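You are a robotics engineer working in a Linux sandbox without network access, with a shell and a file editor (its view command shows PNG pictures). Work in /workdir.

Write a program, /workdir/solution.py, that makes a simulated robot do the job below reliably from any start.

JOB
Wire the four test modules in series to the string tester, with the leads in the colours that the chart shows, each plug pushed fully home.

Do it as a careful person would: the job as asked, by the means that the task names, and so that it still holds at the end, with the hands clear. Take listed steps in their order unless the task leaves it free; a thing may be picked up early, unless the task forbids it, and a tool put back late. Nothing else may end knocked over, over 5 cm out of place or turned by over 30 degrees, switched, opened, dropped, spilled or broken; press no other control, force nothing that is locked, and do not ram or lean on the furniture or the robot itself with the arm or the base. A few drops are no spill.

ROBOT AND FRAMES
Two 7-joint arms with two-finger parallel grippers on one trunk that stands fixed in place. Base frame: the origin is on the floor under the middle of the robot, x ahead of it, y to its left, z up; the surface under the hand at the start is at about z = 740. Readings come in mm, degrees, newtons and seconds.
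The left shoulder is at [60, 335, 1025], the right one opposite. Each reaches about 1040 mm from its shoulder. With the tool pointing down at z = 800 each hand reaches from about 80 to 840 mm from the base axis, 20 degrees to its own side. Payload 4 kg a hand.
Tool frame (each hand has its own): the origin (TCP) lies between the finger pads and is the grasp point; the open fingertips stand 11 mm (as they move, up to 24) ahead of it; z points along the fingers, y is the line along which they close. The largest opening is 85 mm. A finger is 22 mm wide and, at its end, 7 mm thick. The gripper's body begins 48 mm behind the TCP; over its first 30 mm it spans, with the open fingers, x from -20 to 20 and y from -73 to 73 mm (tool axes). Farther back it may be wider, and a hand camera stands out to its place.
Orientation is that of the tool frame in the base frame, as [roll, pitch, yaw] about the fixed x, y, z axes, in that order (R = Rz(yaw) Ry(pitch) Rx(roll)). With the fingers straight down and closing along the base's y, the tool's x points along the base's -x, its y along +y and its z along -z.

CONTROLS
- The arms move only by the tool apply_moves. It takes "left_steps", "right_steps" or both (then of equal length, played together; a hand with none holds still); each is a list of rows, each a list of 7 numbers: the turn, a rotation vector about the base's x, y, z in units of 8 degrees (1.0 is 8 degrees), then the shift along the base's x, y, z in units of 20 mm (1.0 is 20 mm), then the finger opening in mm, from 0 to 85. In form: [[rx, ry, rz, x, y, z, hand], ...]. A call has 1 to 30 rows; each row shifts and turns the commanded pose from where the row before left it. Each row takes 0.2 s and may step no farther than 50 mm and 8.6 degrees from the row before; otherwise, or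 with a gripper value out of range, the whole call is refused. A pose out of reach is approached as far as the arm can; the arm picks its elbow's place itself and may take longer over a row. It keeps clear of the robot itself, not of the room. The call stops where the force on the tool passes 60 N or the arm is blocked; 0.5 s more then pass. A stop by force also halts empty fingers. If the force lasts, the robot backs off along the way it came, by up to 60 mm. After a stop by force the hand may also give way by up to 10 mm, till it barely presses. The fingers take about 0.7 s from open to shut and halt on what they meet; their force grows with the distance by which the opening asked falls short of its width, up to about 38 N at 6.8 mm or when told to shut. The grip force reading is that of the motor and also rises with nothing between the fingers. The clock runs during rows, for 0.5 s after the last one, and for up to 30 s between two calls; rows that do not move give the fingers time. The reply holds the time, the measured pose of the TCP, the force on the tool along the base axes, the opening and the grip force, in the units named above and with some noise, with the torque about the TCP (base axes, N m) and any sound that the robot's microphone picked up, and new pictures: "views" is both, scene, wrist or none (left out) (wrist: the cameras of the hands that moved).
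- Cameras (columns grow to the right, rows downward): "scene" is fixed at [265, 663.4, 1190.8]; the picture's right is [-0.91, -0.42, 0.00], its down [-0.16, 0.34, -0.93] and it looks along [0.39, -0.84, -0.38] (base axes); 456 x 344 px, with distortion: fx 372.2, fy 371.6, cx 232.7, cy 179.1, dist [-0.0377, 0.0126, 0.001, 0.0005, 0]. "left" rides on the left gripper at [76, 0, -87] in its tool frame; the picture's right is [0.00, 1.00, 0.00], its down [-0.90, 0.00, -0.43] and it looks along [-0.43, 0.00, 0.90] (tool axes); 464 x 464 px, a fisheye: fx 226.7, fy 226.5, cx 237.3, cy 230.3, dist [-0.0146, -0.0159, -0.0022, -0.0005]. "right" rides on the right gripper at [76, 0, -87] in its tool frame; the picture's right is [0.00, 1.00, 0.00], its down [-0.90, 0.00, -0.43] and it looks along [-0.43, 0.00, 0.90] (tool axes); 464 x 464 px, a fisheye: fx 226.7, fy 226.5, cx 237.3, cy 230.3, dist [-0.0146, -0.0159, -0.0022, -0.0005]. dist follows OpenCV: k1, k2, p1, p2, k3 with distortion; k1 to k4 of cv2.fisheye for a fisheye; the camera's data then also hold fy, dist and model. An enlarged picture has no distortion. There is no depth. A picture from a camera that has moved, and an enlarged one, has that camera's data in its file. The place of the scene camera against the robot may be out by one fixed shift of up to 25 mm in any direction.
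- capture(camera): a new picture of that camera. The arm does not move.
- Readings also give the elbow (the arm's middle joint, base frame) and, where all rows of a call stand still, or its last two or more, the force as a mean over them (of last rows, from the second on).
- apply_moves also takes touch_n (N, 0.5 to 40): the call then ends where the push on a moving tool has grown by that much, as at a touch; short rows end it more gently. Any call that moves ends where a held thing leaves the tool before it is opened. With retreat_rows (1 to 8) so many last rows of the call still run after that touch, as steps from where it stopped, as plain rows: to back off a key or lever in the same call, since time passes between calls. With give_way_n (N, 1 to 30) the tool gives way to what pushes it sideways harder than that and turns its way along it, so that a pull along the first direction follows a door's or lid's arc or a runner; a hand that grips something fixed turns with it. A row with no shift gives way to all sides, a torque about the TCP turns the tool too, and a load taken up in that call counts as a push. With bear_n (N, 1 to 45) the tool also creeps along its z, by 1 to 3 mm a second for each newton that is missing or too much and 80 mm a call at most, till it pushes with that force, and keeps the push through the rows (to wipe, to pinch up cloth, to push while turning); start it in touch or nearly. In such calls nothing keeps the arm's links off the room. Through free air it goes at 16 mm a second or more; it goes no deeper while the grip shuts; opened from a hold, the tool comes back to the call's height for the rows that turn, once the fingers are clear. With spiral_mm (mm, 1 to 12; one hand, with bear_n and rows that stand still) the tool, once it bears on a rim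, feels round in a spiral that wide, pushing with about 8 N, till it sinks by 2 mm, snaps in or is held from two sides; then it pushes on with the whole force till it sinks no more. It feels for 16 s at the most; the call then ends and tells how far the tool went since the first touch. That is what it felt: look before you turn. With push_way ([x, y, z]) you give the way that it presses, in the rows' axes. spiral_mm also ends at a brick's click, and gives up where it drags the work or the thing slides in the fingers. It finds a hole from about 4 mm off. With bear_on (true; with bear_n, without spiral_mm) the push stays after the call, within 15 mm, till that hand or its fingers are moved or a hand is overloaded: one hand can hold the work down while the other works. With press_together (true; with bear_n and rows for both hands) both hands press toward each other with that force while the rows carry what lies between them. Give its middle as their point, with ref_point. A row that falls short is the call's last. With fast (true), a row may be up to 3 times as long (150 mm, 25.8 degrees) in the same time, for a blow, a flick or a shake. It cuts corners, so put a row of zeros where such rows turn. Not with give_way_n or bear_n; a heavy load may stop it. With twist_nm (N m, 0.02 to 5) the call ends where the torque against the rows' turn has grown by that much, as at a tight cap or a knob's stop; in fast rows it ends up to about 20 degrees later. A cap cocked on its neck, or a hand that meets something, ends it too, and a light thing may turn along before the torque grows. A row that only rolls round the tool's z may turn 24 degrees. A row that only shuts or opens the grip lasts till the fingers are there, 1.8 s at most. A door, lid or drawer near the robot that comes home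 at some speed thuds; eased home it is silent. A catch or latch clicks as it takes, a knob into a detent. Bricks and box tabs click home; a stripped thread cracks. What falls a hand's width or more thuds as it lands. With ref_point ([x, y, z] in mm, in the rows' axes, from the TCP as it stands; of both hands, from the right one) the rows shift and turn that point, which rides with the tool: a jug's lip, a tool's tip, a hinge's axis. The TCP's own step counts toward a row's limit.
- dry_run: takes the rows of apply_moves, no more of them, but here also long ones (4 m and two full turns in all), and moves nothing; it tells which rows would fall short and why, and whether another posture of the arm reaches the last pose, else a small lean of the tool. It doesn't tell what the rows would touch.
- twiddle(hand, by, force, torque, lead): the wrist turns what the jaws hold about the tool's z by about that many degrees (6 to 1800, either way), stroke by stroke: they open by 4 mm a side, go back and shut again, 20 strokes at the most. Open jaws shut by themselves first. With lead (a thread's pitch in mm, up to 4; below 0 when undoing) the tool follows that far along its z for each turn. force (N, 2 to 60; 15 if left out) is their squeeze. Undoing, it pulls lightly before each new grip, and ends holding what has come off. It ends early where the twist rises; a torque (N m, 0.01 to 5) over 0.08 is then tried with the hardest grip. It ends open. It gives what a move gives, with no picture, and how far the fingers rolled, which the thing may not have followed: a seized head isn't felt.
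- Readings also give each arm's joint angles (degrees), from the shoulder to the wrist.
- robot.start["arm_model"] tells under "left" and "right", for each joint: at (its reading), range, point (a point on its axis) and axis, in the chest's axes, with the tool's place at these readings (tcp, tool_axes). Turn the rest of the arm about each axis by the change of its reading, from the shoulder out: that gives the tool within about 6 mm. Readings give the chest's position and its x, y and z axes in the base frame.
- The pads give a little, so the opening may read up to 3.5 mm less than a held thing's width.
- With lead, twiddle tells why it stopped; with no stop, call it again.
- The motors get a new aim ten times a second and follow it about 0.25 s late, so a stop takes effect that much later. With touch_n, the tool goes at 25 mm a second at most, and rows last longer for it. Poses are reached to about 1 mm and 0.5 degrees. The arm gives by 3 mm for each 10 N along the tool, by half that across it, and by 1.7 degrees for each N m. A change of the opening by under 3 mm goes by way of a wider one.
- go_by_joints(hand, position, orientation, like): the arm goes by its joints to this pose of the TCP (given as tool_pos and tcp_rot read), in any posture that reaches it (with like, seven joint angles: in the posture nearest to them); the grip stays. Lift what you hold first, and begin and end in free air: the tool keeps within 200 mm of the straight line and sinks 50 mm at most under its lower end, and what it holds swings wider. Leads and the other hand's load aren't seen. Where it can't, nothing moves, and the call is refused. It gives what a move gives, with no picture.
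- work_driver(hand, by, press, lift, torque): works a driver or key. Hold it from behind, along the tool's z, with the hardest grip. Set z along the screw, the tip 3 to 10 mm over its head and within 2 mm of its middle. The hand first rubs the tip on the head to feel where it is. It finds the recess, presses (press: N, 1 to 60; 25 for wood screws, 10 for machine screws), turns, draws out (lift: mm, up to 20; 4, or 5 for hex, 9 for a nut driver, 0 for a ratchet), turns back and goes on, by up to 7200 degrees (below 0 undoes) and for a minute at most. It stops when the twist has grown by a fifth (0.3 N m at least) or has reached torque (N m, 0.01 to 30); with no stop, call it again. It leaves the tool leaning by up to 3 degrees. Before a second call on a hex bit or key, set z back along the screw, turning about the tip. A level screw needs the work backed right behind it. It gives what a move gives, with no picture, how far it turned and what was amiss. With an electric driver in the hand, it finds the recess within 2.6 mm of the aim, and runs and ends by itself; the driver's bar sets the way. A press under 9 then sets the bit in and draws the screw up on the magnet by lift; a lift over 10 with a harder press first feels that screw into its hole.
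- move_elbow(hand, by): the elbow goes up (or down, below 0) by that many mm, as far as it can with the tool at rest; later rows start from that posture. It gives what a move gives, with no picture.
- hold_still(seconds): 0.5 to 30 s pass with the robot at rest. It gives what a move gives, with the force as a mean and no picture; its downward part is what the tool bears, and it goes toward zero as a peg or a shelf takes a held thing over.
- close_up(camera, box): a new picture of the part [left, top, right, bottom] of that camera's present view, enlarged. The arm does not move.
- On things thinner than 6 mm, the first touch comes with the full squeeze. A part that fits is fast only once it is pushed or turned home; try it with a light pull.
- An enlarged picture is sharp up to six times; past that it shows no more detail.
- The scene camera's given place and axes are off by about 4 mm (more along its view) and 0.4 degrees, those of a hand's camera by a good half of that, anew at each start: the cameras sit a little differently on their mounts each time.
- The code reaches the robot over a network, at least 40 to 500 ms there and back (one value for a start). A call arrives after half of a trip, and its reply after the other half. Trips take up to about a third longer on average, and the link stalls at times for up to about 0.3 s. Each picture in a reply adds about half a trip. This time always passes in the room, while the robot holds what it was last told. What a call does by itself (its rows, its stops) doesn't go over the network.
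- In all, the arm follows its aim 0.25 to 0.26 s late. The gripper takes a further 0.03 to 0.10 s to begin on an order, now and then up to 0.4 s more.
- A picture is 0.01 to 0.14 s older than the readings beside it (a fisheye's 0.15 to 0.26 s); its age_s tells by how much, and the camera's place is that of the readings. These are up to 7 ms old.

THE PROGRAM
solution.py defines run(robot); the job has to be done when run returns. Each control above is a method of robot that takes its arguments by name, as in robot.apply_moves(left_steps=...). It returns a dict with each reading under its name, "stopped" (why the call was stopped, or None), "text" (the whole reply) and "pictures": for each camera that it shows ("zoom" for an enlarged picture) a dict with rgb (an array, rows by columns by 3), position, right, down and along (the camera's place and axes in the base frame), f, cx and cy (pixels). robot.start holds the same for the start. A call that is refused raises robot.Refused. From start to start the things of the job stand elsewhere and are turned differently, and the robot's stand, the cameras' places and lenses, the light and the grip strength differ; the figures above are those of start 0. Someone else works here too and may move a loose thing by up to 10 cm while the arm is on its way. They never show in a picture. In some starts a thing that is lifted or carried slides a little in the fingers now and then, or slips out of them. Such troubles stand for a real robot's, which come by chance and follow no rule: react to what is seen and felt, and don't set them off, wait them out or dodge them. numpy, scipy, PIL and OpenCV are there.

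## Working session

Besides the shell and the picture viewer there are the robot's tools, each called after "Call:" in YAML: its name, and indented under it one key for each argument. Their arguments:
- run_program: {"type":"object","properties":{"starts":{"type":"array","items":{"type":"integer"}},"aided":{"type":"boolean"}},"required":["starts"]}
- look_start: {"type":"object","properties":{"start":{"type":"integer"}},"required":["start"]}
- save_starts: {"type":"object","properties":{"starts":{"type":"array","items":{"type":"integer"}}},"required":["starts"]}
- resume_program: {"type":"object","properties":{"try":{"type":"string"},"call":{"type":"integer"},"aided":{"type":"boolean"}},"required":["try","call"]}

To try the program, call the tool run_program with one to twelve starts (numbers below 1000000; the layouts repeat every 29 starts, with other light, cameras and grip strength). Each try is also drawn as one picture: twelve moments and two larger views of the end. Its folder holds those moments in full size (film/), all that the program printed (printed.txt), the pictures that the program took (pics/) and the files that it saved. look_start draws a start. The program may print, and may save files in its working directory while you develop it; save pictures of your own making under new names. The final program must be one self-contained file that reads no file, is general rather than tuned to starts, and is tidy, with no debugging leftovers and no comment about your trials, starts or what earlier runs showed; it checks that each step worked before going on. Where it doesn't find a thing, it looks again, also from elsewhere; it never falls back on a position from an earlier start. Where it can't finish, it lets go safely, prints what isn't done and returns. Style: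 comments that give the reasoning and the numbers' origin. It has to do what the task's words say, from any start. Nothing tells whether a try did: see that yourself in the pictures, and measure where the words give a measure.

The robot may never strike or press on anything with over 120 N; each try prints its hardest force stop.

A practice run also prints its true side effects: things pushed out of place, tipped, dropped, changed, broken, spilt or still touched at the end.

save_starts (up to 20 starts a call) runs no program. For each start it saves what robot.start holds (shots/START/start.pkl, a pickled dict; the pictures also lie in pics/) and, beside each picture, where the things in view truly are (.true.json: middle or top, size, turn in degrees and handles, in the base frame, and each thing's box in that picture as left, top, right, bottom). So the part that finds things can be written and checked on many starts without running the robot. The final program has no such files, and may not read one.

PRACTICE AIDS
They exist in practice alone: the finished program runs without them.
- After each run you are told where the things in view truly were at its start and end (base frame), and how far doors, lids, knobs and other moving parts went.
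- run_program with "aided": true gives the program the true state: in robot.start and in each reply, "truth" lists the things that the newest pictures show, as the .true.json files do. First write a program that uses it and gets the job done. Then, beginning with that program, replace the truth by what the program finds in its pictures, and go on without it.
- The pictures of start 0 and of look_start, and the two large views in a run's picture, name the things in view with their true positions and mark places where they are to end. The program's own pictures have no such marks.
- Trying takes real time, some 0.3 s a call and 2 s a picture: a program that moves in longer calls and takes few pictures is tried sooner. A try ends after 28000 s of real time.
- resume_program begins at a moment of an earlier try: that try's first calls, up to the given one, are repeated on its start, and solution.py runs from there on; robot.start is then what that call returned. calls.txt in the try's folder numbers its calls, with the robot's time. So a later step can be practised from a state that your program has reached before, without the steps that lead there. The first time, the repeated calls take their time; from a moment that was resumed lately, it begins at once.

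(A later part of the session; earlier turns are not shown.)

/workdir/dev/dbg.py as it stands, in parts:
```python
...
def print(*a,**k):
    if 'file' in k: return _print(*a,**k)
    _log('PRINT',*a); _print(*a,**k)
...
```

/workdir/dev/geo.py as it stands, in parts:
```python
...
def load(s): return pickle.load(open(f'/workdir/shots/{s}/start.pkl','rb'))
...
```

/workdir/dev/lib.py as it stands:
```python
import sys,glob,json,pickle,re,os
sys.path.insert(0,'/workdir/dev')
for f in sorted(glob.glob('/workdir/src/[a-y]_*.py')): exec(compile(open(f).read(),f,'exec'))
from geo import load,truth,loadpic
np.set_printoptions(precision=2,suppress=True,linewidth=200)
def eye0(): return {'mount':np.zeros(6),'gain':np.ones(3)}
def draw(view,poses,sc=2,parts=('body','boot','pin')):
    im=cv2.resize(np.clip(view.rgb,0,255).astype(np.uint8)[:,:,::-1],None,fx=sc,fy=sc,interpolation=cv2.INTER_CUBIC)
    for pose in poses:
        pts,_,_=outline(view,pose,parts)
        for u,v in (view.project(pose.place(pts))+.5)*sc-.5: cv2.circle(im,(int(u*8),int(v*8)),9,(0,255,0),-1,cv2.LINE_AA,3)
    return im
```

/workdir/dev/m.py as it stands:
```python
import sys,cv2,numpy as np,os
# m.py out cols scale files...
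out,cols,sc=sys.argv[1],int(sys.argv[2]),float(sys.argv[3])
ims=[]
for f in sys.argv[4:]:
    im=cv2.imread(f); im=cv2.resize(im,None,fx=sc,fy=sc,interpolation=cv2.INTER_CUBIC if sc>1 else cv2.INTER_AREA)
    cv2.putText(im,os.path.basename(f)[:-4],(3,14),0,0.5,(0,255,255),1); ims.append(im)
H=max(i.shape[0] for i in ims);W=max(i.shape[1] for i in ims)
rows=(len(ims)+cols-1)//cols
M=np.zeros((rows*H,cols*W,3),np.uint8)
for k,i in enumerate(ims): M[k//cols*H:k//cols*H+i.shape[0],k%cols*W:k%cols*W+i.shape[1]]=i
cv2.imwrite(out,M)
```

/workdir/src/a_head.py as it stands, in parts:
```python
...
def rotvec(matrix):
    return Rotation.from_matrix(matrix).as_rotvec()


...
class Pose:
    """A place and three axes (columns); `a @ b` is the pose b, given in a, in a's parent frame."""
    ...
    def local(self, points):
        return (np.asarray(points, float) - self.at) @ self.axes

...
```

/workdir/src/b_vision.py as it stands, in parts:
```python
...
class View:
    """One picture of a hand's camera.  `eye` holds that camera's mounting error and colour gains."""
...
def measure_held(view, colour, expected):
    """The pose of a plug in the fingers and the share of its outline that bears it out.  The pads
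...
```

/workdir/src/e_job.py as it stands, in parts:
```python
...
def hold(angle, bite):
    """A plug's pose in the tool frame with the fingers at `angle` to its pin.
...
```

Call:
run_program:
  starts: [0,5,7,12]
  aided: true

```text
start 0: the program ran to its end; ended at 681 s after 308 calls; force stops 0; side effects: none; picture: runs/008_start0/film.png
truly, at the start (base frame, mm): black tester lead middle [512.0, -32.0, 743.0]; black banana plug middle [472.0, 101.0, 747.0], turned 63.0 degrees; black banana plug middle [512.0, 114.0, 747.0], turned 63.0 degrees; red tester lead middle [412.0, -195.0, 739.0]; red banana plug middle [472.0, -326.0, 747.0], turned -155.0 degrees; red banana plug middle [507.0, -303.0, 747.0], turned -155.0 degrees; blue link lead middle [556.0, 76.0, 743.0]; blue banana plug middle [560.0, 200.0, 747.0], turned 118.0 degrees; blue banana plug middle [596.0, 180.0, 747.0], turned 15.0 degrees; blue link lead middle [598.0, -185.0, 743.0]; blue banana plug middle [575.0, -65.0, 747.0], turned 142.0 degrees; blue banana plug middle [617.0, -64.0, 747.0], turned 135.0 degrees; blue link lead middle [643.0, -289.0, 757.0]; blue banana plug middle [584.0, -387.0, 747.0], turned 128.0 degrees; blue banana plug middle [620.0, -409.0, 747.0], turned 129.0 degrees
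truly, at the end (base frame, mm): black tester lead middle [679.0, 68.0, 801.0]; black banana plug middle [698.0, 215.0, 790.0], turned 3.0 degrees; black banana plug middle [698.0, -30.0, 790.0], turned -3.0 degrees; red tester lead middle [687.0, -178.0, 794.0]; red banana plug middle [707.0, -328.0, 787.0], turned 157.0 degrees; red banana plug middle [698.0, -80.0, 790.0], turned -180.0 degrees; blue link lead middle [712.0, 152.0, 821.0]; blue banana plug middle [698.0, 265.0, 790.0], turned 22.0 degrees; blue banana plug middle [698.0, 125.0, 790.0], turned 0.0 degrees; blue link lead middle [585.0, -170.0, 743.0]; blue banana plug middle [575.0, -50.0, 747.0], turned 149.0 degrees; blue banana plug middle [604.0, -62.0, 748.0], turned -146.0 degrees; blue link lead middle [697.0, -276.0, 805.0]; blue banana plug middle [698.0, -374.0, 790.0], turned 180.0 degrees; blue banana plug middle [698.0, -235.0, 790.0], turned -180.0 degrees; corner cap middle [517.0, -600.0, 747.0], turned 4.0 degrees
trying again: the pin did not go in
trying again: the blue plug lies where no hand can take it
trying again: there is no room for the fingers
module 3 +: blue plug is in
trying again: the pin did not go in
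module 4 -: blue plug is in
module 2 -: blue plug is in
module 1 +: blue plug is in
trying again: the plug is no longer where it was seen
tester -: black plug is in
module 1 -: black plug is in
tester +: red plug is in
trying again: the pin did not go in
trying again: the red plug lies where no hand can take it
trying again: the fingers shut to 0.0 mm, which is not a plug
trying again: the plug did not stay in
trying again: there is no room for the fingers
trying again: the red plug lies where no hand can take it
real 1354 cpu 20

start 5: the program ran to its end; ended at 550 s after 272 calls; force stops 0; side effects: none; picture: runs/008_start5/film.png
truly, at the start (base frame, mm): black tester lead middle [502.0, 183.0, 743.0]; black banana plug middle [449.0, 317.0, 747.0], turned 53.0 degrees; black banana plug middle [490.0, 327.0, 747.0], turned 151.0 degrees; red tester lead middle [519.0, -118.0, 744.0]; red banana plug middle [494.0, -253.0, 747.0], turned 104.0 degrees; red banana plug middle [535.0, -265.0, 747.0], turned 136.0 degrees; blue link lead middle [589.0, 165.0, 743.0]; blue banana plug middle [544.0, 279.0, 747.0], turned 155.0 degrees; blue banana plug middle [585.0, 288.0, 747.0], turned 87.0 degrees; blue link lead middle [557.0, -123.0, 743.0]; blue banana plug middle [559.0, -1.0, 747.0], turned 132.0 degrees; blue banana plug middle [600.0, -9.0, 747.0], turned 98.0 degrees; blue link lead middle [633.0, -127.0, 743.0]; blue banana plug middle [590.0, -239.0, 747.0], turned 125.0 degrees; blue banana plug middle [630.0, -250.0, 747.0], turned 122.0 degrees
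truly, at the end (base frame, mm): black tester lead middle [691.0, 92.0, 815.0]; black banana plug middle [698.0, 265.0, 790.0], turned 0.0 degrees; black banana plug middle [698.0, 20.0, 790.0], turned 0.0 degrees; red tester lead middle [667.0, -120.0, 793.0]; red banana plug middle [698.0, -275.0, 790.0], turned -180.0 degrees; red banana plug middle [698.0, -30.0, 790.0], turned -180.0 degrees; blue link lead middle [688.0, 213.0, 811.0]; blue banana plug middle [698.0, 315.0, 790.0], turned 86.0 degrees; blue banana plug middle [698.0, 175.0, 790.0], turned 1.0 degrees; blue link lead middle [662.0, -199.0, 788.0]; blue banana plug middle [698.0, -135.0, 790.0], turned 2.0 degrees; blue banana plug middle [632.0, -100.0, 749.0], turned -157.0 degrees; blue link lead middle [690.0, -221.0, 803.0]; blue banana plug middle [698.0, -325.0, 790.0], turned 93.0 degrees; blue banana plug middle [698.0, -185.0, 790.0], turned 179.0 degrees; corner cap middle [517.0, -550.0, 747.0], turned 4.0 degrees
module 3 +: blue plug is in
module 4 -: blue plug is in
trying again: the pin did not go in
trying again: the blue plug lies where no hand can take it
tester +: red plug is in
module 4 +: red plug is in
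tester -: black plug is in
module 1 -: black plug is in
module 2 -: blue plug is in
trying again: there is no room for the fingers
module 1 +: blue plug is in
trying again: the blue plug lies where no hand can take it
module 3 -: blue plug is in
trying again: there is no room for the fingers
trying again: the blue plug lies where no hand can take it
trying again: the blue plug lies where no hand can take it
trying again: the blue plug lies where no hand can take it
trying again: there is no room for the fingers
trying again: the blue plug lies where no hand can take it
real 1015 cpu 18

start 7: the program ran to its end; ended at 357 s after 154 calls; force stops 0; side effects: none; picture: runs/008_start7/film.png
truly, at the start (base frame, mm): black tester lead middle [454.0, 41.0, 733.0]; black banana plug middle [503.0, 175.0, 748.0], turned -28.0 degrees; black banana plug middle [540.0, 155.0, 748.0], turned -28.0 degrees; red tester lead middle [471.0, -152.0, 741.0]; red banana plug middle [501.0, -294.0, 747.0], turned -169.0 degrees; red banana plug middle [540.0, -279.0, 747.0], turned -169.0 degrees; blue link lead middle [684.0, 178.0, 743.0]; blue banana plug middle [634.0, 285.0, 747.0], turned 165.0 degrees; blue banana plug middle [672.0, 302.0, 747.0], turned 152.0 degrees; blue link lead middle [656.0, -184.0, 743.0]; blue banana plug middle [589.0, -81.0, 747.0], turned 165.0 degrees; blue banana plug middle [628.0, -65.0, 747.0], turned 157.0 degrees; blue link lead middle [673.0, -275.0, 744.0]; blue banana plug middle [612.0, -376.0, 747.0], turned 101.0 degrees; blue banana plug middle [649.0, -395.0, 747.0], turned 14.0 degrees
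truly, at the end (base frame, mm): black tester lead middle [454.0, 41.0, 733.0]; black banana plug middle [503.0, 175.0, 748.0], turned -28.0 degrees; black banana plug middle [540.0, 155.0, 748.0], turned -28.0 degrees; red tester lead middle [471.0, -152.0, 741.0]; red banana plug middle [501.0, -294.0, 747.0], turned -169.0 degrees; red banana plug middle [540.0, -279.0, 747.0], turned -169.0 degrees; blue link lead middle [730.0, 138.0, 785.0]; blue banana plug middle [733.0, 256.0, 784.0], turned 57.0 degrees; blue banana plug middle [748.0, 125.0, 790.0], turned -2.0 degrees; blue link lead middle [630.0, -183.0, 744.0]; blue banana plug middle [592.0, -70.0, 747.0], turned 166.0 degrees; blue banana plug middle [633.0, -76.0, 748.0], turned -130.0 degrees; blue link lead middle [731.0, -266.0, 802.0]; blue banana plug middle [748.0, -375.0, 790.0], turned 178.0 degrees; blue banana plug middle [748.0, -235.0, 790.0], turned -179.0 degrees; corner cap middle [567.0, -600.0, 747.0], turned 4.0 degrees
module 3 +: blue plug is in
trying again: the blue plug lies where no hand can take it
module 4 -: blue plug is in
trying again: the pin did not go in
module 2 -: blue plug is in
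trying again: the plug did not stay in
trying again: the blue plug lies where no hand can take it
trying again: the blue plug lies where no hand can take it
trying again: the blue plug lies where no hand can take it
trying again: the blue plug lies where no hand can take it
trying again: the blue plug lies where no hand can take it
real 716 cpu 11

start 12: the program ran to its end; ended at 311 s after 151 calls; force stops 0; side effects: none; picture: runs/008_start12/film.png
truly, at the start (base frame, mm): black tester lead middle [558.0, 146.0, 743.0]; black banana plug middle [488.0, 272.0, 747.0], turned 61.0 degrees; black banana plug middle [528.0, 287.0, 747.0], turned 71.0 degrees; red tester lead middle [522.0, -140.0, 743.0]; red banana plug middle [449.0, -268.0, 747.0], turned -117.0 degrees; red banana plug middle [501.0, -280.0, 747.0], turned 73.0 degrees; blue link lead middle [583.0, 95.0, 743.0]; blue banana plug middle [545.0, 209.0, 747.0], turned 43.0 degrees; blue banana plug middle [587.0, 214.0, 747.0], turned 32.0 degrees; blue link lead middle [595.0, -116.0, 743.0]; blue banana plug middle [588.0, 6.0, 747.0], turned 128.0 degrees; blue banana plug middle [629.0, 1.0, 747.0], turned 125.0 degrees; blue link lead middle [502.0, -242.0, 744.0]; blue banana plug middle [489.0, -362.0, 747.0], turned 171.0 degrees; blue banana plug middle [531.0, -361.0, 747.0], turned 173.0 degrees; corner cap middle [517.0, -600.0, 747.0], turned 4.0 degrees
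truly, at the end (base frame, mm): black tester lead middle [575.0, 154.0, 744.0]; black banana plug middle [461.0, 242.0, 749.0], turned -24.0 degrees; black banana plug middle [533.0, 245.0, 747.0], turned -23.0 degrees; red tester lead middle [631.0, -236.0, 745.0]; red banana plug middle [555.0, -342.0, 748.0], turned -144.0 degrees; red banana plug middle [566.0, -359.0, 747.0], turned -17.0 degrees; blue link lead middle [632.0, 95.0, 773.0]; blue banana plug middle [527.0, 209.0, 756.0], turned 71.0 degrees; blue banana plug middle [698.0, 125.0, 790.0], turned -22.0 degrees; blue link lead middle [605.0, -116.0, 743.0]; blue banana plug middle [597.0, 5.0, 747.0], turned 132.0 degrees; blue banana plug middle [629.0, 2.0, 747.0], turned 141.0 degrees; blue link lead middle [676.0, -276.0, 794.0]; blue banana plug middle [698.0, -375.0, 790.0], turned -180.0 degrees; blue banana plug middle [698.0, -235.0, 790.0], turned 178.0 degrees; corner cap middle [517.0, -600.0, 747.0], turned 4.0 degrees
module 3 +: blue plug is in
module 4 -: blue plug is in
trying again: the pin did not go in
module 2 -: blue plug is in
trying again: the blue plug lies where no hand can take it
trying again: the pin did not go in
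trying again: the blue plug lies where no hand can take it
trying again: the blue plug lies where no hand can take it
trying again: the blue plug lies where no hand can take it
trying again: the blue plug lies where no hand can take it
real 701 cpu 11
```

```bash
cd /workdir; ls runs/008_start0 | head -8; grep -v "survey" runs/008_start0/dbg.txt | cut -c1-210 | head -150
```

```text
cal.pkl
calls.txt
dbg.txt
film
film.png
p002.json
p002.png
p005.json
[  3    16s    17r]    joints right [-12.  21. -40. 101.  21.  56. -36.] -> [-11.  21. -38. 101.  20.  56. -35.]
[ 17    38s    56r] cal 12 [0.35 0.14 0.13 0.18 0.39 0.12 0.21 0.07 0.32 0.08 0.22 0.09]
[ 17    38s    56r] rig [697.46 -53.5  775.56] [-0.11  0.    0.  ] [array([ 0.76,  1.8 ,  1.47,  0.02,  0.17, -0.  ]), array([-2.49, -0.69,  2.32, -0.03,  0.3 , -0.04])] {'module 1 +': 266, 'module 1 -': 216, '
[ 21    41s    64r] NEXT blue[615.5 -61.6 747.6] b91 p0 s0.93 err[-1.5  2.4  0.6] module 3 - clutter 0.00
[ 22    41s    67r]   measure 1 blue[615.4 -63.1 745.6] b90 p-6 s1.00 err[-1.6  0.9 -1.4]
[ 22    41s    67r]   plan right (66, 4.5, 360, 0) [615. -70. 767. 270.  18.] repose
[ 24    54s    78r]    joints right [ -33.   44.  -74.   94. -137.  -76.  132.] -> [ -33.   44.  -74.   94. -136.  -77.  131.]
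[ 26    58s    84r]   measure 2 blue[ 611.2 -104.   811.1] b103 p-40 s0.61 err[ -5.8 -40.   64.1]
[ 26    58s    84r]   measure 1 blue[617.5 -60.2 744. ] b91 p-1 s1.00 err[ 0.5  3.8 -3. ]
[ 29    62s    90r]   picked w 13.9 err [-0.45 -0.19  0.04] (66, 2.5, np.float64(269.6164397055253), 0)
[ 31    66s   103r]   held [ 5.27 -0.05  0.56] [-1.65  8.31  0.12] share 1.00 blue[ 587.9 -182.3  833.1] b180 p-63 s0.00 err[-3.1 -0.3 -8.9]
[ 33    87s   157r]    >> apply_moves the right tool went since the first touch: [-4.1, -5.4, -0.8]
[ 33    87s   157r]   push False off [-3.66 -4.55  5.96] tilt [ 1.21 -0.07] F [3.9, -2.7, 8.6] w 13.9
[ 35    90s   167r]   held [ 0.05 -0.02  0.12] [-0.2  -0.05 -0.01] share 1.00 blue[ 580.8 -185.5  808.2] b-180 p-63 s0.00 err[-3.2  0.5 -8.8]
[ 37   109s   230r]    >> apply_moves the right tool went since the first touch: [-5.1, 3.5, -0.2]
[ 37   109s   230r]   push False off [-11.93   2.55   5.23] tilt [ 0.66 -0.31] F [-0.6, -4.4, 8.4] w 13.9
[ 39   111s   238r]   held [ 0.06 -0.02  0.23] [-0.13 -0.22 -0.01] share 0.86 blue[ 574.2 -176.4  810.2] b-179 p-63 s0.00 err[-3.8 -0.4 -8.8]
[ 41   131s   291r]    >> apply_moves the right tool went since the first touch: [-6.0, 3.8, -0.2]
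[ 41   131s   291r]   push False off [-18.97   9.64   4.67] tilt [ 0.73 -0.42] F [-0.8, -5.2, 9.4] w 13.9
[ 44   138s   312r]    >> apply_moves stopped in row 1 (right hand): the force on the tool changed by as much as was asked; the commanded pose now lies on the row's line, as far along as the tool got
[ 46   143s   318r] PRINT trying again: the pin did not go in
[ 50   146s   327r] NEXT blue[595.3 181.  747.6] b61 p0 s1.01 err[-0.7  1.   0.6] module 2 - clutter 0.00
[ 51   146s   329r]   measure 1 blue[595.7 180.  743.2] b61 p-1 s0.95 err[-0.3 -0.  -3.8]
[ 51   146s   330r] PRINT trying again: the blue plug lies where no hand can take it
[ 55   152s   337r] NEXT blue[ 619.8 -406.9  747.6] b-121 p0 s0.92 err[-0.2  2.1  0.6] module 3 + clutter 0.05
[ 56   152s   339r]   measure 1 blue[ 620.  -407.3  744.5] b-119 p-11 s0.95 err[ 0.   1.7 -2.5]
[ 56   152s   340r]   plan right (66, 4.5, 360, 0) [ 622. -403.  767.  421.   13.] repose
[ 58   165s   351r]    joints right [ 6. 25.  7. 88. -3. 67.  1.] -> [ 5. 25.  5. 88. -2. 67.  0.]
[ 60   168s   356r]   measure 2 blue[ 619.2 -409.8  743.1] b-121 p-0 s0.92 err[-0.8 -0.8 -3.9]
[ 62   172s   360r] PRINT trying again: there is no room for the fingers
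[ 65   174s   366r] NEXT blue[ 620.8 -405.9  747.6] b-121 p0 s0.96 err[0.8 3.1 0.6] module 3 + clutter 0.00
[ 66   174s   368r]   measure 1 blue[ 620.9 -408.3  743.9] b-120 p-4 s1.00 err[ 0.9  0.7 -3.1]
[ 66   174s   368r]   plan right (78, 2.5, 360, 0) [ 623. -405.  766.  420.    8.] 
[ 68   178s   372r]   measure 2 blue[ 620.  -408.1  745.8] b-121 p-1 s0.87 err[ 0.   0.9 -1.2]
[ 71   183s   376r]   picked w 14.0 err [-0.18  0.37  1.03] (78, 2.5, np.float64(420.2055214343327), 0)
[ 73   186s   385r]   held [ 0.98 -1.64 -0.47] [0.02 0.35 0.23] share 0.93 blue[ 594.  -231.3  834.6] b-180 p-55 s0.00 err[ 1.   1.7 -0.4]
[ 75   194s   403r]    >> apply_moves the right tool went since the first touch: [-0.9, 0.1, -6.9] | heard: snap | stopped in row 3 (right hand): it sank and bears again, or is held from two sides; the commande
[ 75   194s   403r]   push True off [ 1.37  0.46 -0.9 ] tilt [ 2.14 -0.32] F [0.3, -0.8, 2.5] w 14.0
[ 78   196s   408r]   proud module 3 + -0.587628415192512 [[698.0, -235.0, 789.0]]
[ 79   201s   412r] PRINT module 3 +: blue plug is in
[ 81   201s   416r] NEXT blue[ 582.6 -382.3  747.6] b-124 p0 s0.93 err[-0.4  2.7 -0.4] module 4 - clutter 0.05
[ 82   201s   418r]   measure 1 blue[ 582.6 -382.4  747.3] b-121 p-12 s1.00 err[-0.4  2.6 -0.7]
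[ 82   201s   418r]   plan right (66, 4.5, 360, 0) [ 585. -379.  770.  419.   12.] 
[ 84   205s   422r]   measure 2 blue[ 581.9 -384.7  744.9] b-124 p-1 s0.90 err[-1.1  0.3 -3.1]
[ 87   210s   427r]   picked w 15.7 err [-0.34  0.62  1.05] (66, 2.5, np.float64(418.9962130339594), 0)
[ 89   213s   437r]   held [0.92 0.06 2.28] [-0.46  7.1  -0.1 ] share 0.83 blue[ 590.6 -373.7  835.6] b180 p-62 s0.00 err[-1.4  0.3 -0.4]
[ 91   233s   483r]    >> apply_moves the right tool went since the first touch: [-3.9, 4.8, -2.2]
[ 91   233s   483r]   push False off [-2.76  3.58 12.37] tilt [ 0.4  -0.38] F [-2.6, -5.4, 9.5] w 14.1
[ 93   235s   490r]   held [ 0.61 -0.17  0.81] [-0.35 -8.67  0.3 ] share 0.90 blue[ 587.  -363.7  822.4] b-179 p-53 s0.00 err[-1.   0.3 -1.6]
[ 95   255s   534r]    >> apply_moves the right tool went since the first touch: [2.2, 6.2, 0.2]
[ 95   255s   534r]   push False off [ 1.01 17.07 12.65] tilt [ 0.23 -0.01] F [-3.7, 1.7, 6.5] w 14.1
[ 97   258s   541r]   held [0.17 0.1  0.59] [-0.4  -0.37  0.01] share 0.90 blue[ 590.3 -357.9  823.3] b-180 p-53 s0.00 err[-1.7  0.1 -1.7]
[ 99   277s   584r]    >> apply_moves the right tool went since the first touch: [2.9, 6.4, 0.0]
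[ 99   277s   584r]   push False off [ 4.38 21.44 12.28] tilt [ 0.16 -0.21] F [-2.7, 0.7, 5.9] w 14.1
[102   285s   601r]    >> apply_moves stopped in row 1 (right hand): the force on the tool changed by as much as was asked; the commanded pose now lies on the row's line, as far along as the tool got
[104   289s   606r] PRINT trying again: the pin did not go in
[108   292s   612r] NEXT blue[ 590.9 -347.6  747.6] b-151 p0 s0.94 err[0.9 3.4 0.6] module 4 - clutter 0.14
[109   292s   614r]   measure 1 blue[ 590.5 -349.4  745. ] b-154 p4 s0.98 err[ 0.5  1.6 -2. ]
[109   292s   614r]   plan right (66, 2.5, 360, 0) [ 600. -345.  767.  386.   28.] 
[111   296s   617r]   measure 2 blue[ 588.9 -349.6  746. ] b-151 p-1 s0.91 err[-1.1  1.4 -1. ]
[114   300s   621r]   picked w 14.1 err [-3.46  0.22  0.12] (66, 4.5, np.float64(386.28474395646157), 0)
[116   303s   630r]   held [-0.77 -1.14 -0.71] [-0.76 -1.46  0.89] share 0.91 blue[ 590.9 -371.5  836.1] b-178 p-54 s0.00 err[-0.1  1.5 -2.9]
[118   317s   658r]    >> apply_moves the right tool went since the first touch: [5.5, -2.1, -17.0] | heard: snap | stopped in row 3 (right hand): it sank and bears again, or is held from two sides; the command
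[118   317s   658r]   push True off [ 2.98 -0.09 -2.72] tilt [ 2.14 -0.92] F [0.1, -0.5, 0.5] w 14.1
[121   319s   662r]   proud module 4 - 0.9815546131541169 [[698.0, -375.0, 790.0]]
[122   323s   666r] PRINT module 4 -: blue plug is in
[125   325s   670r] NEXT blue[595.4 180.8 747.6] b61 p0 s1.00 err[-0.6  0.8  0.6] module 2 - clutter 0.00
[126   325s   672r]   measure 1 blue[595.1 180.4 744.7] b61 p3 s0.97 err[-0.9  0.4 -2.3]
[126   325s   672r]   plan left (66, 2.5, 360, 0) [590. 172. 767. 241.  27.] 
[128   331s   677r]   measure 2 blue[595.3 180.7 745.8] b61 p-4 s0.93 err[-0.7  0.7 -1.2]
[130   334s   680r]    >> apply_moves stopped in row 1 (left hand): the force on the tool changed by as much as was asked; the commanded pose now lies on the row's line, as far along as the tool got
[131   335s   682r]   picked w 14.1 err [ 0.44  2.69 -0.82] (66, 4.5, np.float64(241.10400466337876), 0)
[133   340s   694r]   held [-1.42 -0.86  0.81] [-0.71 -2.6   0.27] share 0.93 blue[591.9 126.8 840.7] b-180 p-53 s0.00 err[-0.1  0.8 -2.3]
[135   348s   711r]    >> apply_moves the left tool went since the first touch: [-0.5, 0.0, -5.6] | heard: snap | stopped in row 3 (left hand): it sank and bears again, or is held from two sides; the commanded 
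[135   348s   711r]   push True off [ 1.62 -0.47 -1.1 ] tilt [ 1.59 -0.35] F [0.4, 0.5, 1.5] w 14.1
[138   351s   715r]   proud module 2 - 0.7610905234652137 [[698.0, 125.0, 790.0]]
[139   354s   717r] PRINT module 2 -: blue plug is in
[141   354s   721r] NEXT blue[578.8 189.5 747.6] b123 p0 s0.98 err[-0.2  1.5 -0.4] module 1 + clutter 0.05
[142   354s   722r]   measure 1 blue[578.7 188.8 744.8] b122 p2 s0.98 err[-0.3  0.8 -3.2]
[142   354s   723r]   plan left (66, 2.5, 360, 0) [584. 180. 767. 302.  26.] 
[144   359s   726r]   measure 2 blue[578.5 188.7 747.5] b123 p6 s0.86 err[-0.5  0.7 -0.5]
[147   363s   731r]   picked w 15.8 err [1.57 1.8  1.01] (66, 4.5, np.float64(302.497135084335), 0)
[149   366s   741r]   held [ 3.38 -0.28 -1.47] [-0.58  6.79  0.3 ] share 0.83 blue[592.3 267.7 830.8] b-180 p-62 s0.00 err[-1.7  0.7 -5.2]
[151   377s   763r]    >> apply_moves the left tool went since the first touch: [0.4, -2.6, -17.4] | heard: snap | stopped in row 3 (left hand): it sank and bears again, or is held from two sides; the commanded
[151   377s   763r]   push True off [ 2.31 -1.14 -5.18] tilt [ 1.98 -0.64] F [0.2, 0.0, -0.6] w 15.8
[154   380s   767r]   proud module 1 + 0.2619167282816761 [[698.0, 265.0, 790.0]]
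[155   384s   770r] PRINT module 1 +: blue plug is in
[157   384s   773r] NEXT black[512.4 116.2 747.6] b109 p0 s0.91 err[0.4 2.2 0.6] tester - clutter 0.00
[158   384s   775r]   measure 1 black[514.4 115.5 762. ] b124 p-46 s0.88 err[ 2.4  1.5 15. ]
[158   384s   775r]   plan left (66, 4.5, 360, 0) [509. 123. 783. 304. -22.] repose
[160   392s   781r]    joints left [-18.  57. -87.  88.  56.  89. -69.] -> [-18.  54. -83.  88.  53.  85. -66.]
[162   395s   785r]   measure 2 black[516.7 102.  764. ] b121 p-68 s0.60 err[  4.7 -12.   17. ]
[162   395s   785r]   measure 1 black[516.6 103.9 769.9] b127 p-76 s0.79 err[  4.6 -10.1  22.9]
[164   398s   789r]   measure 1 black[516.6 103.9 769.9] b127 p-76 s0.00 err[  4.6 -10.1  22.9]
[164   398s   789r]   measure 1 black[516.6 103.9 769.9] b127 p-76 s0.00 err[  4.6 -10.1  22.9]
[166   402s   792r] PRINT trying again: the plug is no longer where it was seen
[170   406s   798r] NEXT black[511.8 117.2 747.6] b110 p0 s0.90 err[-0.2  3.2  0.6] tester - clutter 0.00
[171   406s   800r]   measure 1 black[511.1 116.8 751.4] b109 p-0 s0.88 err[-0.9  2.8  4.4]
[171   406s   800r]   plan left (66, 4.5, 360, 0) [514. 109. 772. 289.  24.] repose
[173   412s   804r]    joints left [-17.  28. -52. 100.  25.  64. -43.] -> [-15.  27. -49. 100.  23.  63. -41.]
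[175   416s   808r]   measure 2 black[511.  115.1 746.2] b109 p-5 s0.88 err[-1.   1.1 -0.8]
[178   420s   813r]   picked w 13.9 err [ 0.04  0.85 -1.51] (66, 4.5, np.float64(288.8283131878212), 0)
[180   424s   823r]   held [-0.78 -0.98  1.89] [ 0.66 -3.31  0.48] share 0.93 black[593.9 -27.5 836.2] b-180 p-52 s0.00 err[-0.1  0.5 -1.8]
[182   432s   844r]    >> apply_moves the left tool went since the first touch: [-0.9, -0.1, -7.1] | heard: snap | stopped in row 3 (left hand): it sank and bears again, or is held from two sides; the commanded
[182   432s   844r]   push True off [ 1.02 -0.21 -2.09] tilt [ 2.08 -0.3 ] F [-0.5, -0.3, 1.0] w 13.9
[185   434s   847r]   proud tester - -0.5627824238133599 [[698.0, -30.0, 790.0]]
[186   438s   850r] PRINT tester -: black plug is in
[189   440s   855r] NEXT black[472.7 101.7 747.6] b128 p0 s0.92 err[1.7 1.7 0.6] module 1 - clutter 0.00
[190   440s   857r]   measure 1 black[471.  100.5 746.2] b125 p5 s0.97 err[-0.   0.5 -0.8]
[190   440s   857r]   plan left (66, 2.5, 360, 0) [477.  92. 768. 305.  29.] repose
[192   446s   861r]    joints left [ 26.  27.   6.  90.  -3.  63. -19.] -> [ 25.  27.   6.  90.  -3.  63. -19.]
[194   449s   864r]   measure 2 black[469.9 101.  745.5] b128 p-2 s0.85 err[-1.1  1.  -1.5]
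[197   453s   868r]   picked w 13.9 err [ 1.21 -0.79  0.84] (66, 2.5, np.float64(305.39094280485426), 0)
[199   456s   879r]   held [ 0.52 -0.71  0.76] [-3.17 -0.35  0.07] share 0.85 black[592.6 216.7 834.6] b180 p-54 s0.00 err[-0.4  0.7 -0.4]
[201   463s   892r]    >> apply_moves the left tool went since the first touch: [-1.1, 0.0, -15.9] | heard: snap | stopped in row 3 (left hand): it sank and bears again, or is held from two sides; the commanded
[201   463s   892r]   push True off [ 0.92 -0.89 -1.06] tilt [ 1.75 -0.63] F [0.3, 0.2, 0.5] w 13.9
[204   465s   897r]   proud module 1 - 0.1434756464009297 [[698.0, 215.0, 790.0]]
[205   469s   900r] PRINT module 1 -: black plug is in
[208   470s   904r] NEXT red[ 506.1 -300.6  747.6] b-57 p0 s1.02 err[-0.9  2.4  0.6] tester + clutter 0.00
[209   470s   906r]   measure 1 red[ 505.1 -301.7  745.6] b-57 p-0 s0.97 err[-1.9  1.3 -1.4]
[209   470s   906r]   plan right (66, 2.5, 360, 0) [ 500. -294.  769.  483.   24.] repose
[211   477s   910r]    joints right [ 45.  30.  55.  97. -27.  67.  17.] -> [ 43.  29.  52.  97. -25.  66.  16.]
[213   481s   915r]   measure 2 red[ 505.9 -300.6  750.2] b-57 p-3 s0.87 err[-1.1  2.4  3.2]
[216   486s   919r]   picked w 14.4 err [0.03 0.24 0.29] (66, 4.5, np.float64(483.34235431293047), 0)
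[218   490s   928r]   held [-0.59 -1.11 -0.8 ] [-0.67 -2.17  0.85] share 0.86 red[593.7 -77.7 834.3] b-179 p-53 s0.00 err[-0.3  1.3  4.3]
[220   497s   944r]    >> apply_moves the right tool went since the first touch: [-1.6, -1.3, -16.8] | heard: snap | stopped in row 3 (right hand): it sank and bears again, or is held from two sides; the comman
[220   497s   944r]   push True off [-1.37  0.07  3.41] tilt [ 2.53 -0.4 ] F [-0.1, 0.0, 1.1] w 14.4
[223   500s   950r]   proud tester + 0.4449599159713671 [[698.0, -80.0, 790.0]]
[224   504s   952r] PRINT tester +: red plug is in
[227   506s   956r] NEXT red[ 469.6 -320.8  747.6] b-115 p0 s1.00 err[-0.4  2.2  0.6] module 4 + clutter 0.00
[228   506s   957r]   measure 1 red[ 468.  -321.9  744.8] b-115 p-5 s1.00 err[-2.   1.1 -2.2]
[228   506s   958r]   plan right (66, 2.5, 360, 0) [ 471. -316.  768.  425.   19.] repose
[229   510s   960r]    joints right [14. 23.  8. 96. -4. 61. -5.] -> [14. 23.  8. 96. -4. 62. -5.]
[231   513s   964r]   measure 2 red[ 469.6 -320.9  748.9] b-115 p-4 s0.96 err[-0.4  2.1  1.9]
[234   517s   969r]   picked w 13.8 err [ 0.34 -0.42  1.78] (66, 4.5, np.float64(424.60068911597153), 0)
[236   521s   978r]   held [-0.04 -0.05 -0.09] [-1.07  8.65  0.07] share 1.00 red[ 593.4 -323.2  836.6] b-180 p-64 s0.00 err[-1.6 -0.2  4.6]
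[238   541s  1037r]    >> apply_moves the right tool went since the first touch: [3.7, -4.9, -4.4]
[238   541s  1037r]   push False off [ 5.13 -4.34 13.37] tilt [ 1.04 -0.06] F [1.7, 1.8, 7.8] w 13.8
[240   543s  1044r]   held [ 0.79 -0.06  3.28] [-0.83 -2.31 -0.01] share 0.86 red[ 590.8 -332.1  823.7] b-180 p-61 s0.00 err[-3.2 -0.1  1.7]
[242   562s  1108r]    >> apply_moves the right tool went since the first touch: [-5.0, 4.2, -0.2]
[242   562s  1108r]   push False off [-3.9  -2.35 12.3 ] tilt [ 0.74 -0.56] F [-1.9, -4.4, 7.9] w 13.8
[244   564s  1116r]   held [-0.26 -0.03 -0.23] [-1.09 -0.67  0.  ] share 0.88 red[ 583.1 -321.4  823. ] b-180 p-61 s0.00 err[-2.9 -0.4  2. ]
[246   574s  1142r]    >> apply_moves the right tool went since the first touch: [3.8, 1.7, -10.5] | stopped in row 3 (right hand): it sank and bears again, or is held from two sides; the commanded pose is now 
[246   574s  1142r]   push False off [0.47 3.79 2.15] tilt [ 0.37 -0.1 ] F [-1.1, 0.0, 1.4] w 13.8
[249   581s  1164r]    >> apply_moves stopped in row 1 (right hand): the force on the tool changed by as much as was asked; the commanded pose now lies on the row's line, as far along as the tool got
[251   585s  1170r] PRINT trying again: the pin did not go in
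[255   588s  1175r] NEXT red[ 446.4 -298.1  747.6] b175 p0 s1.07 err[-0.6  0.9 -4.4] module 4 + clutter 0.05
[256   588s  1176r]   measure 1 red[ 444.8 -299.7  745. ] b172 p10 s1.00 err[-2.2 -0.7 -7. ]
[256   588s  1176r] PRINT trying again: the red plug lies where no hand can take it
[260   593s  1182r] NEXT red[ 447.6 -296.1  747.6] b165 p0 s0.90 err[ 0.6  2.9 -4.4] module 4 + clutter 0.04
```

View /workdir/runs/008_start0/film.png

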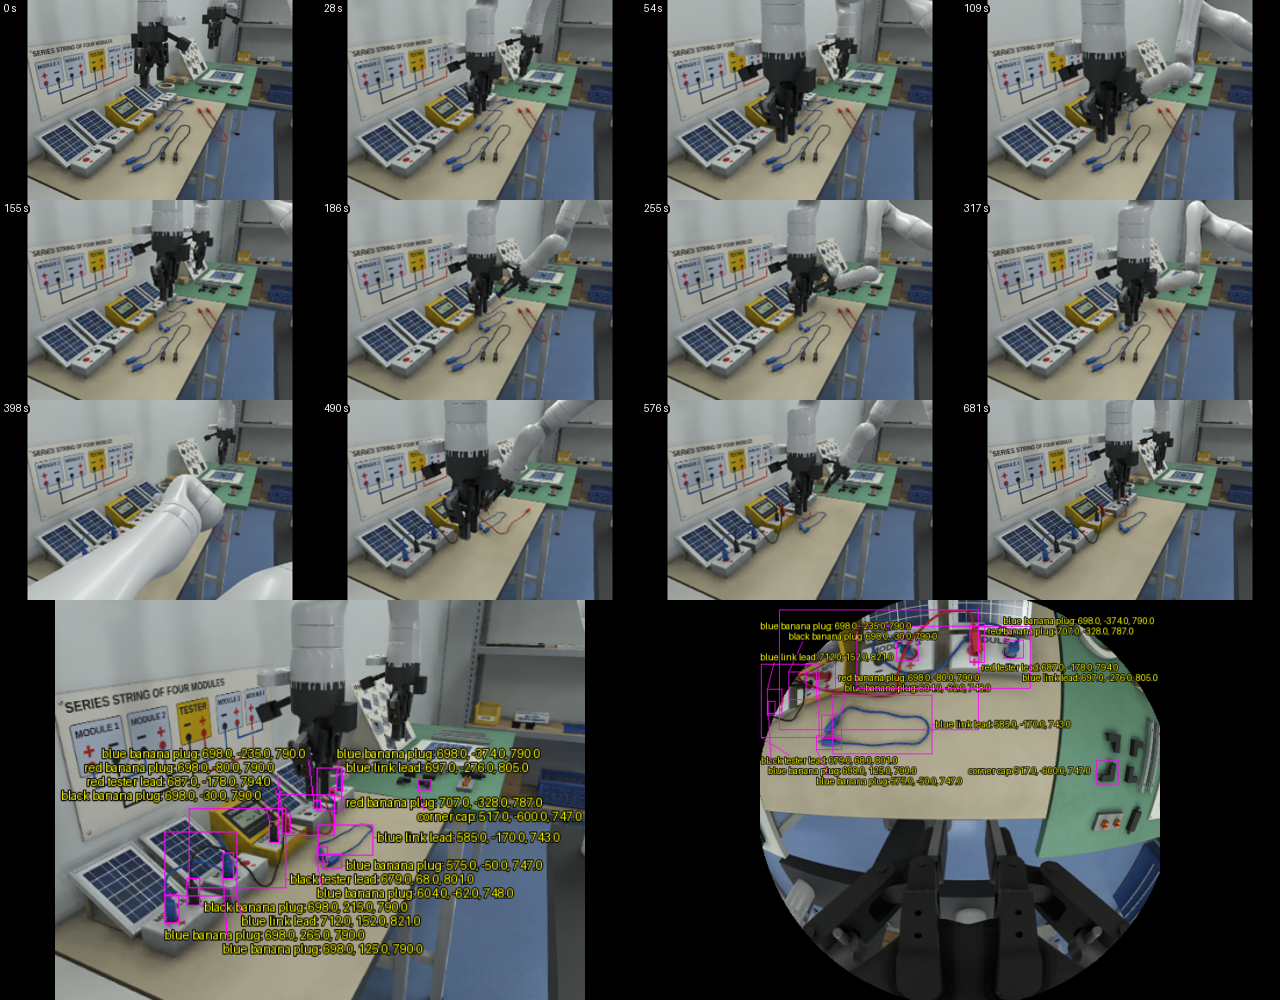

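```bash
cd /workdir && ls runs/008_start0/p0[0-3]*.png | xargs -n1 basename | tr '\n' ' '; grep -h "cal \|rig " runs/008_*/dbg.txt | cut -c1-250; python3 dev/m.py view/a.png 4 0.9 $(ls runs/008_start0/p*.png | head -12)
```

```text
p002.png p005.png p006.png p008.png p010.png p012.png p014.png p016.png p020.png p021.png p022.png p026.png p031.png p035.png p039.png [ 17    38s    56r] cal 12 [0.35 0.14 0.13 0.18 0.39 0.12 0.21 0.07 0.32 0.08 0.22 0.09]
[ 17    38s    56r] rig [697.46 -53.5  775.56] [-0.11  0.    0.  ] [array([ 0.76,  1.8 ,  1.47,  0.02,  0.17, -0.  ]), array([-2.49, -0.69,  2.32, -0.03,  0.3 , -0.04])] {'module 1 +': 266, 'module 1 -': 216, 'module 2 +': 76, 'module 2 -': 126, 'tes
[ 17    38s    56r] cal 20 [0.19 0.18 0.08 0.04 0.17 0.08 0.13 0.39 0.44 0.08 0.1  0.08 0.1  0.12 0.11 0.14 0.17 0.02 0.08 0.27]
[ 17    38s    56r] rig [698.08 -55.68 776.49] [ 0.01 -0.   -0.07] [array([-0.16, -2.29,  2.65, -0.25, -0.05, -0.1 ]), array([-0.01,  1.67,  2.26,  0.03, -0.01,  0.01])] {'module 1 +': 264, 'module 1 -': 214, 'module 2 +': 74, 'module 2 -': 124, 'tes
[ 17    42s    60r] cal 16 [0.43 0.32 0.09 0.57 0.17 0.06 0.29 0.22 0.18 0.12 0.34 0.25 0.08 0.14 0.16 0.48]
[ 17    42s    60r] rig [698.39  -5.02 776.55] [-0.1   0.   -0.14] [array([ 3.37,  3.  , -0.93, -0.12,  0.25, -0.03]), array([ 1.32,  1.71,  0.83, -0.08,  0.2 ,  0.14])] {'module 1 +': 314, 'module 1 -': 264, 'module 2 +': 124, 'module 2 -': 174, 'te
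[ 17    44s    61r] cal 17 [0.39 0.06 0.1  0.19 0.28 0.29 0.04 0.08 0.05 0.13 0.06 0.28 0.18 0.08 0.34 0.21 0.59]
[ 17    44s    61r] rig [747.85 -54.   775.85] [-0.11 -0.    0.05] [array([ 0.15, -0.98, -1.74,  0.15,  0.19, -0.26]), array([-0.31,  0.03, -0.38,  0.03,  0.47, -0.13])] {'module 1 +': 265, 'module 1 -': 215, 'module 2 +': 75, 'module 2 -': 125, 'tes
```

View /workdir/view/a.png

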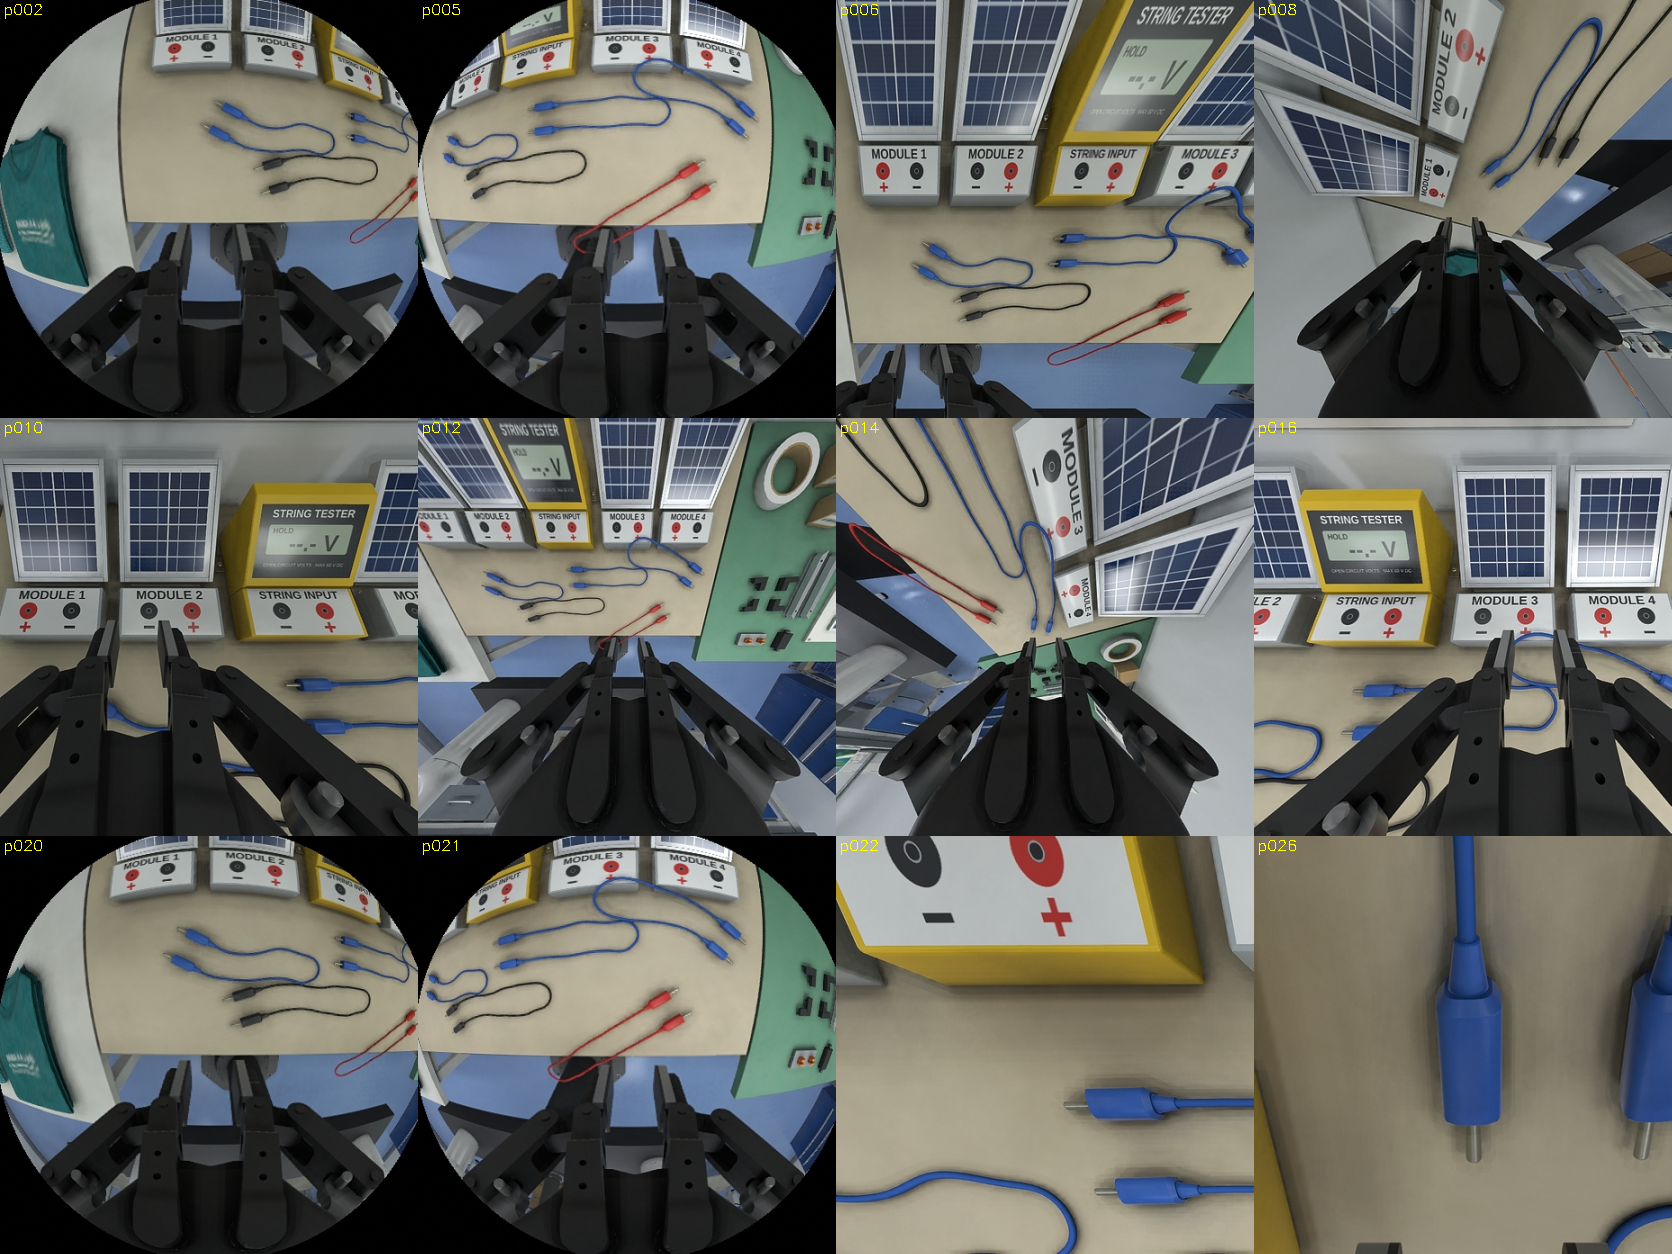

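```bash
cd /workdir && cat runs/008_start0/p031.json | cut -c1-700; echo; cat >> dev/lib.py <<'EOF'
def cal(run):
    eyes,at,axes=pickle.load(open(f'/workdir/runs/{run}/cal.pkl','rb')); return eyes,Pose(at,axes)
def pic(run,n,eyes=None):
    p=json.load(open(f'/workdir/runs/{run}/p{n:03d}.json')); p['rgb']=cv2.imread(f'/workdir/runs/{run}/p{n:03d}.png')[:,:,::-1]
    v=View(p,(eyes or cal(run)[0])[p['side']]); v.truth=p['truth']; v.side=p['side']; v.n=n
    v.tool=Pose(p['tool'][0],Rotation.from_euler('xyz',p['tool'][1],degrees=True).as_matrix()) if p['tool'][0] else None
    return v
def sheet(ims,cols,out='/workdir/view/a.png',labels=None):
    H=max(i.shape[0] for i in ims);W=max(i.shape[1] for i in ims); rows=(len(ims)+cols-1)//cols
    M=np.zeros((rows*H,cols*W,3),np.uint8)
    for k,i in enumerate(ims):
        i=i.copy()
        if labels: cv2.putText(i,str(labels[k]),(3,14),0,0.5,(0,255,255),1)
        M[k//cols*H:k//cols*H+i.shape[0],k%cols*W:k%cols*W+i.shape[1]]=i
    cv2.imwrite(out,M)
def logs(run,key):
    return [(int(l[1:4]),l) for l in open(f'/workdir/runs/{run}/dbg.txt') if key in l]
EOF
cd dev; cat > t7.py <<'EOF'
from lib import *
run='008_start0'; ims=[];lab=[]
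for n,ang,bite in ((31,66,2.5),(35,66,2.5),(73,78,2.5),(89,66,2.5),(93,66,2.5),(116,66,4.5),(149,66,4.5),(180,66,4.5),(218,66,4.5),(236,66,4.5),(240,66,4.5),(199,66,2.5)):
    v=pic(run,n); col=[l for k,l in logs(run,'held') if k==n][0].split('share')[1].split()[1].split('[')[0]
    e=v.tool@hold(ang,bite); p,sh=measure_held(v,col,e)
    t=min((np.array(t['centre']) for t in v.truth if 'plug' in t['name']),key=lambda c:np.linalg.norm(c-e.at))
    tt=[t for t in v.truth if 'plug' in t['name'] and np.linalg.norm(t['centre']-e.at)<12][0]
    print(n,e.local(p.at),np.degrees(rotvec(e.axes.T@p.axes)),round(sh,2),'truth',e.local(t),{k:tt[k] for k in tt if k not in('name','box','centre')})
    ims.append(draw(v,[p],1)); lab.append(n)
sheet(ims,4,labels=lab)
EOF
python3 t7.py
```

```text
{"position": [597.6, -181.5, 971.5], "right": [-0.0023, -1.0, -0.0026], "down": [-0.9953, 0.0025, -0.0968], "along": [0.0968, 0.0024, -0.9953], "f": 1012.9, "cx": 243.0, "cy": 103.0, "age_s": 0.195, "side": "right", "truth": [{"name": "black tester lead", "centre": [512.0, -32.0, 743.0], "corners": [[481.0, 74.0, 747.0], [503.0, -130.0, 742.0], [530.0, -130.0, 742.0], [521.0, 87.0, 747.0]], "top_z": 747.0}, {"name": "black banana plug", "centre": [472.0, 101.0, 747.0], "size": [14.0, 14.0, 61.0], "yaw": 63.0, "tilt": 90, "foot_top_z": [740.0, 754.0]}, {"name": "black banana plug", "centre": [512.0, 114.0, 747.0], "size": [14.0, 14.0, 61.0], "yaw": 63.0, "tilt": 90, "foot_top_z": [740.0, 754.
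Traceback (most recent call last):
  File "/workdir/dev/t7.py", line 5, in <module>
    e=v.tool@hold(ang,bite); p,sh=measure_held(v,col,e)
      ~~~~~~^~~~~~~~~~~~~~~
TypeError: unsupported operand type(s) for @: 'NoneType' and 'Pose'
```

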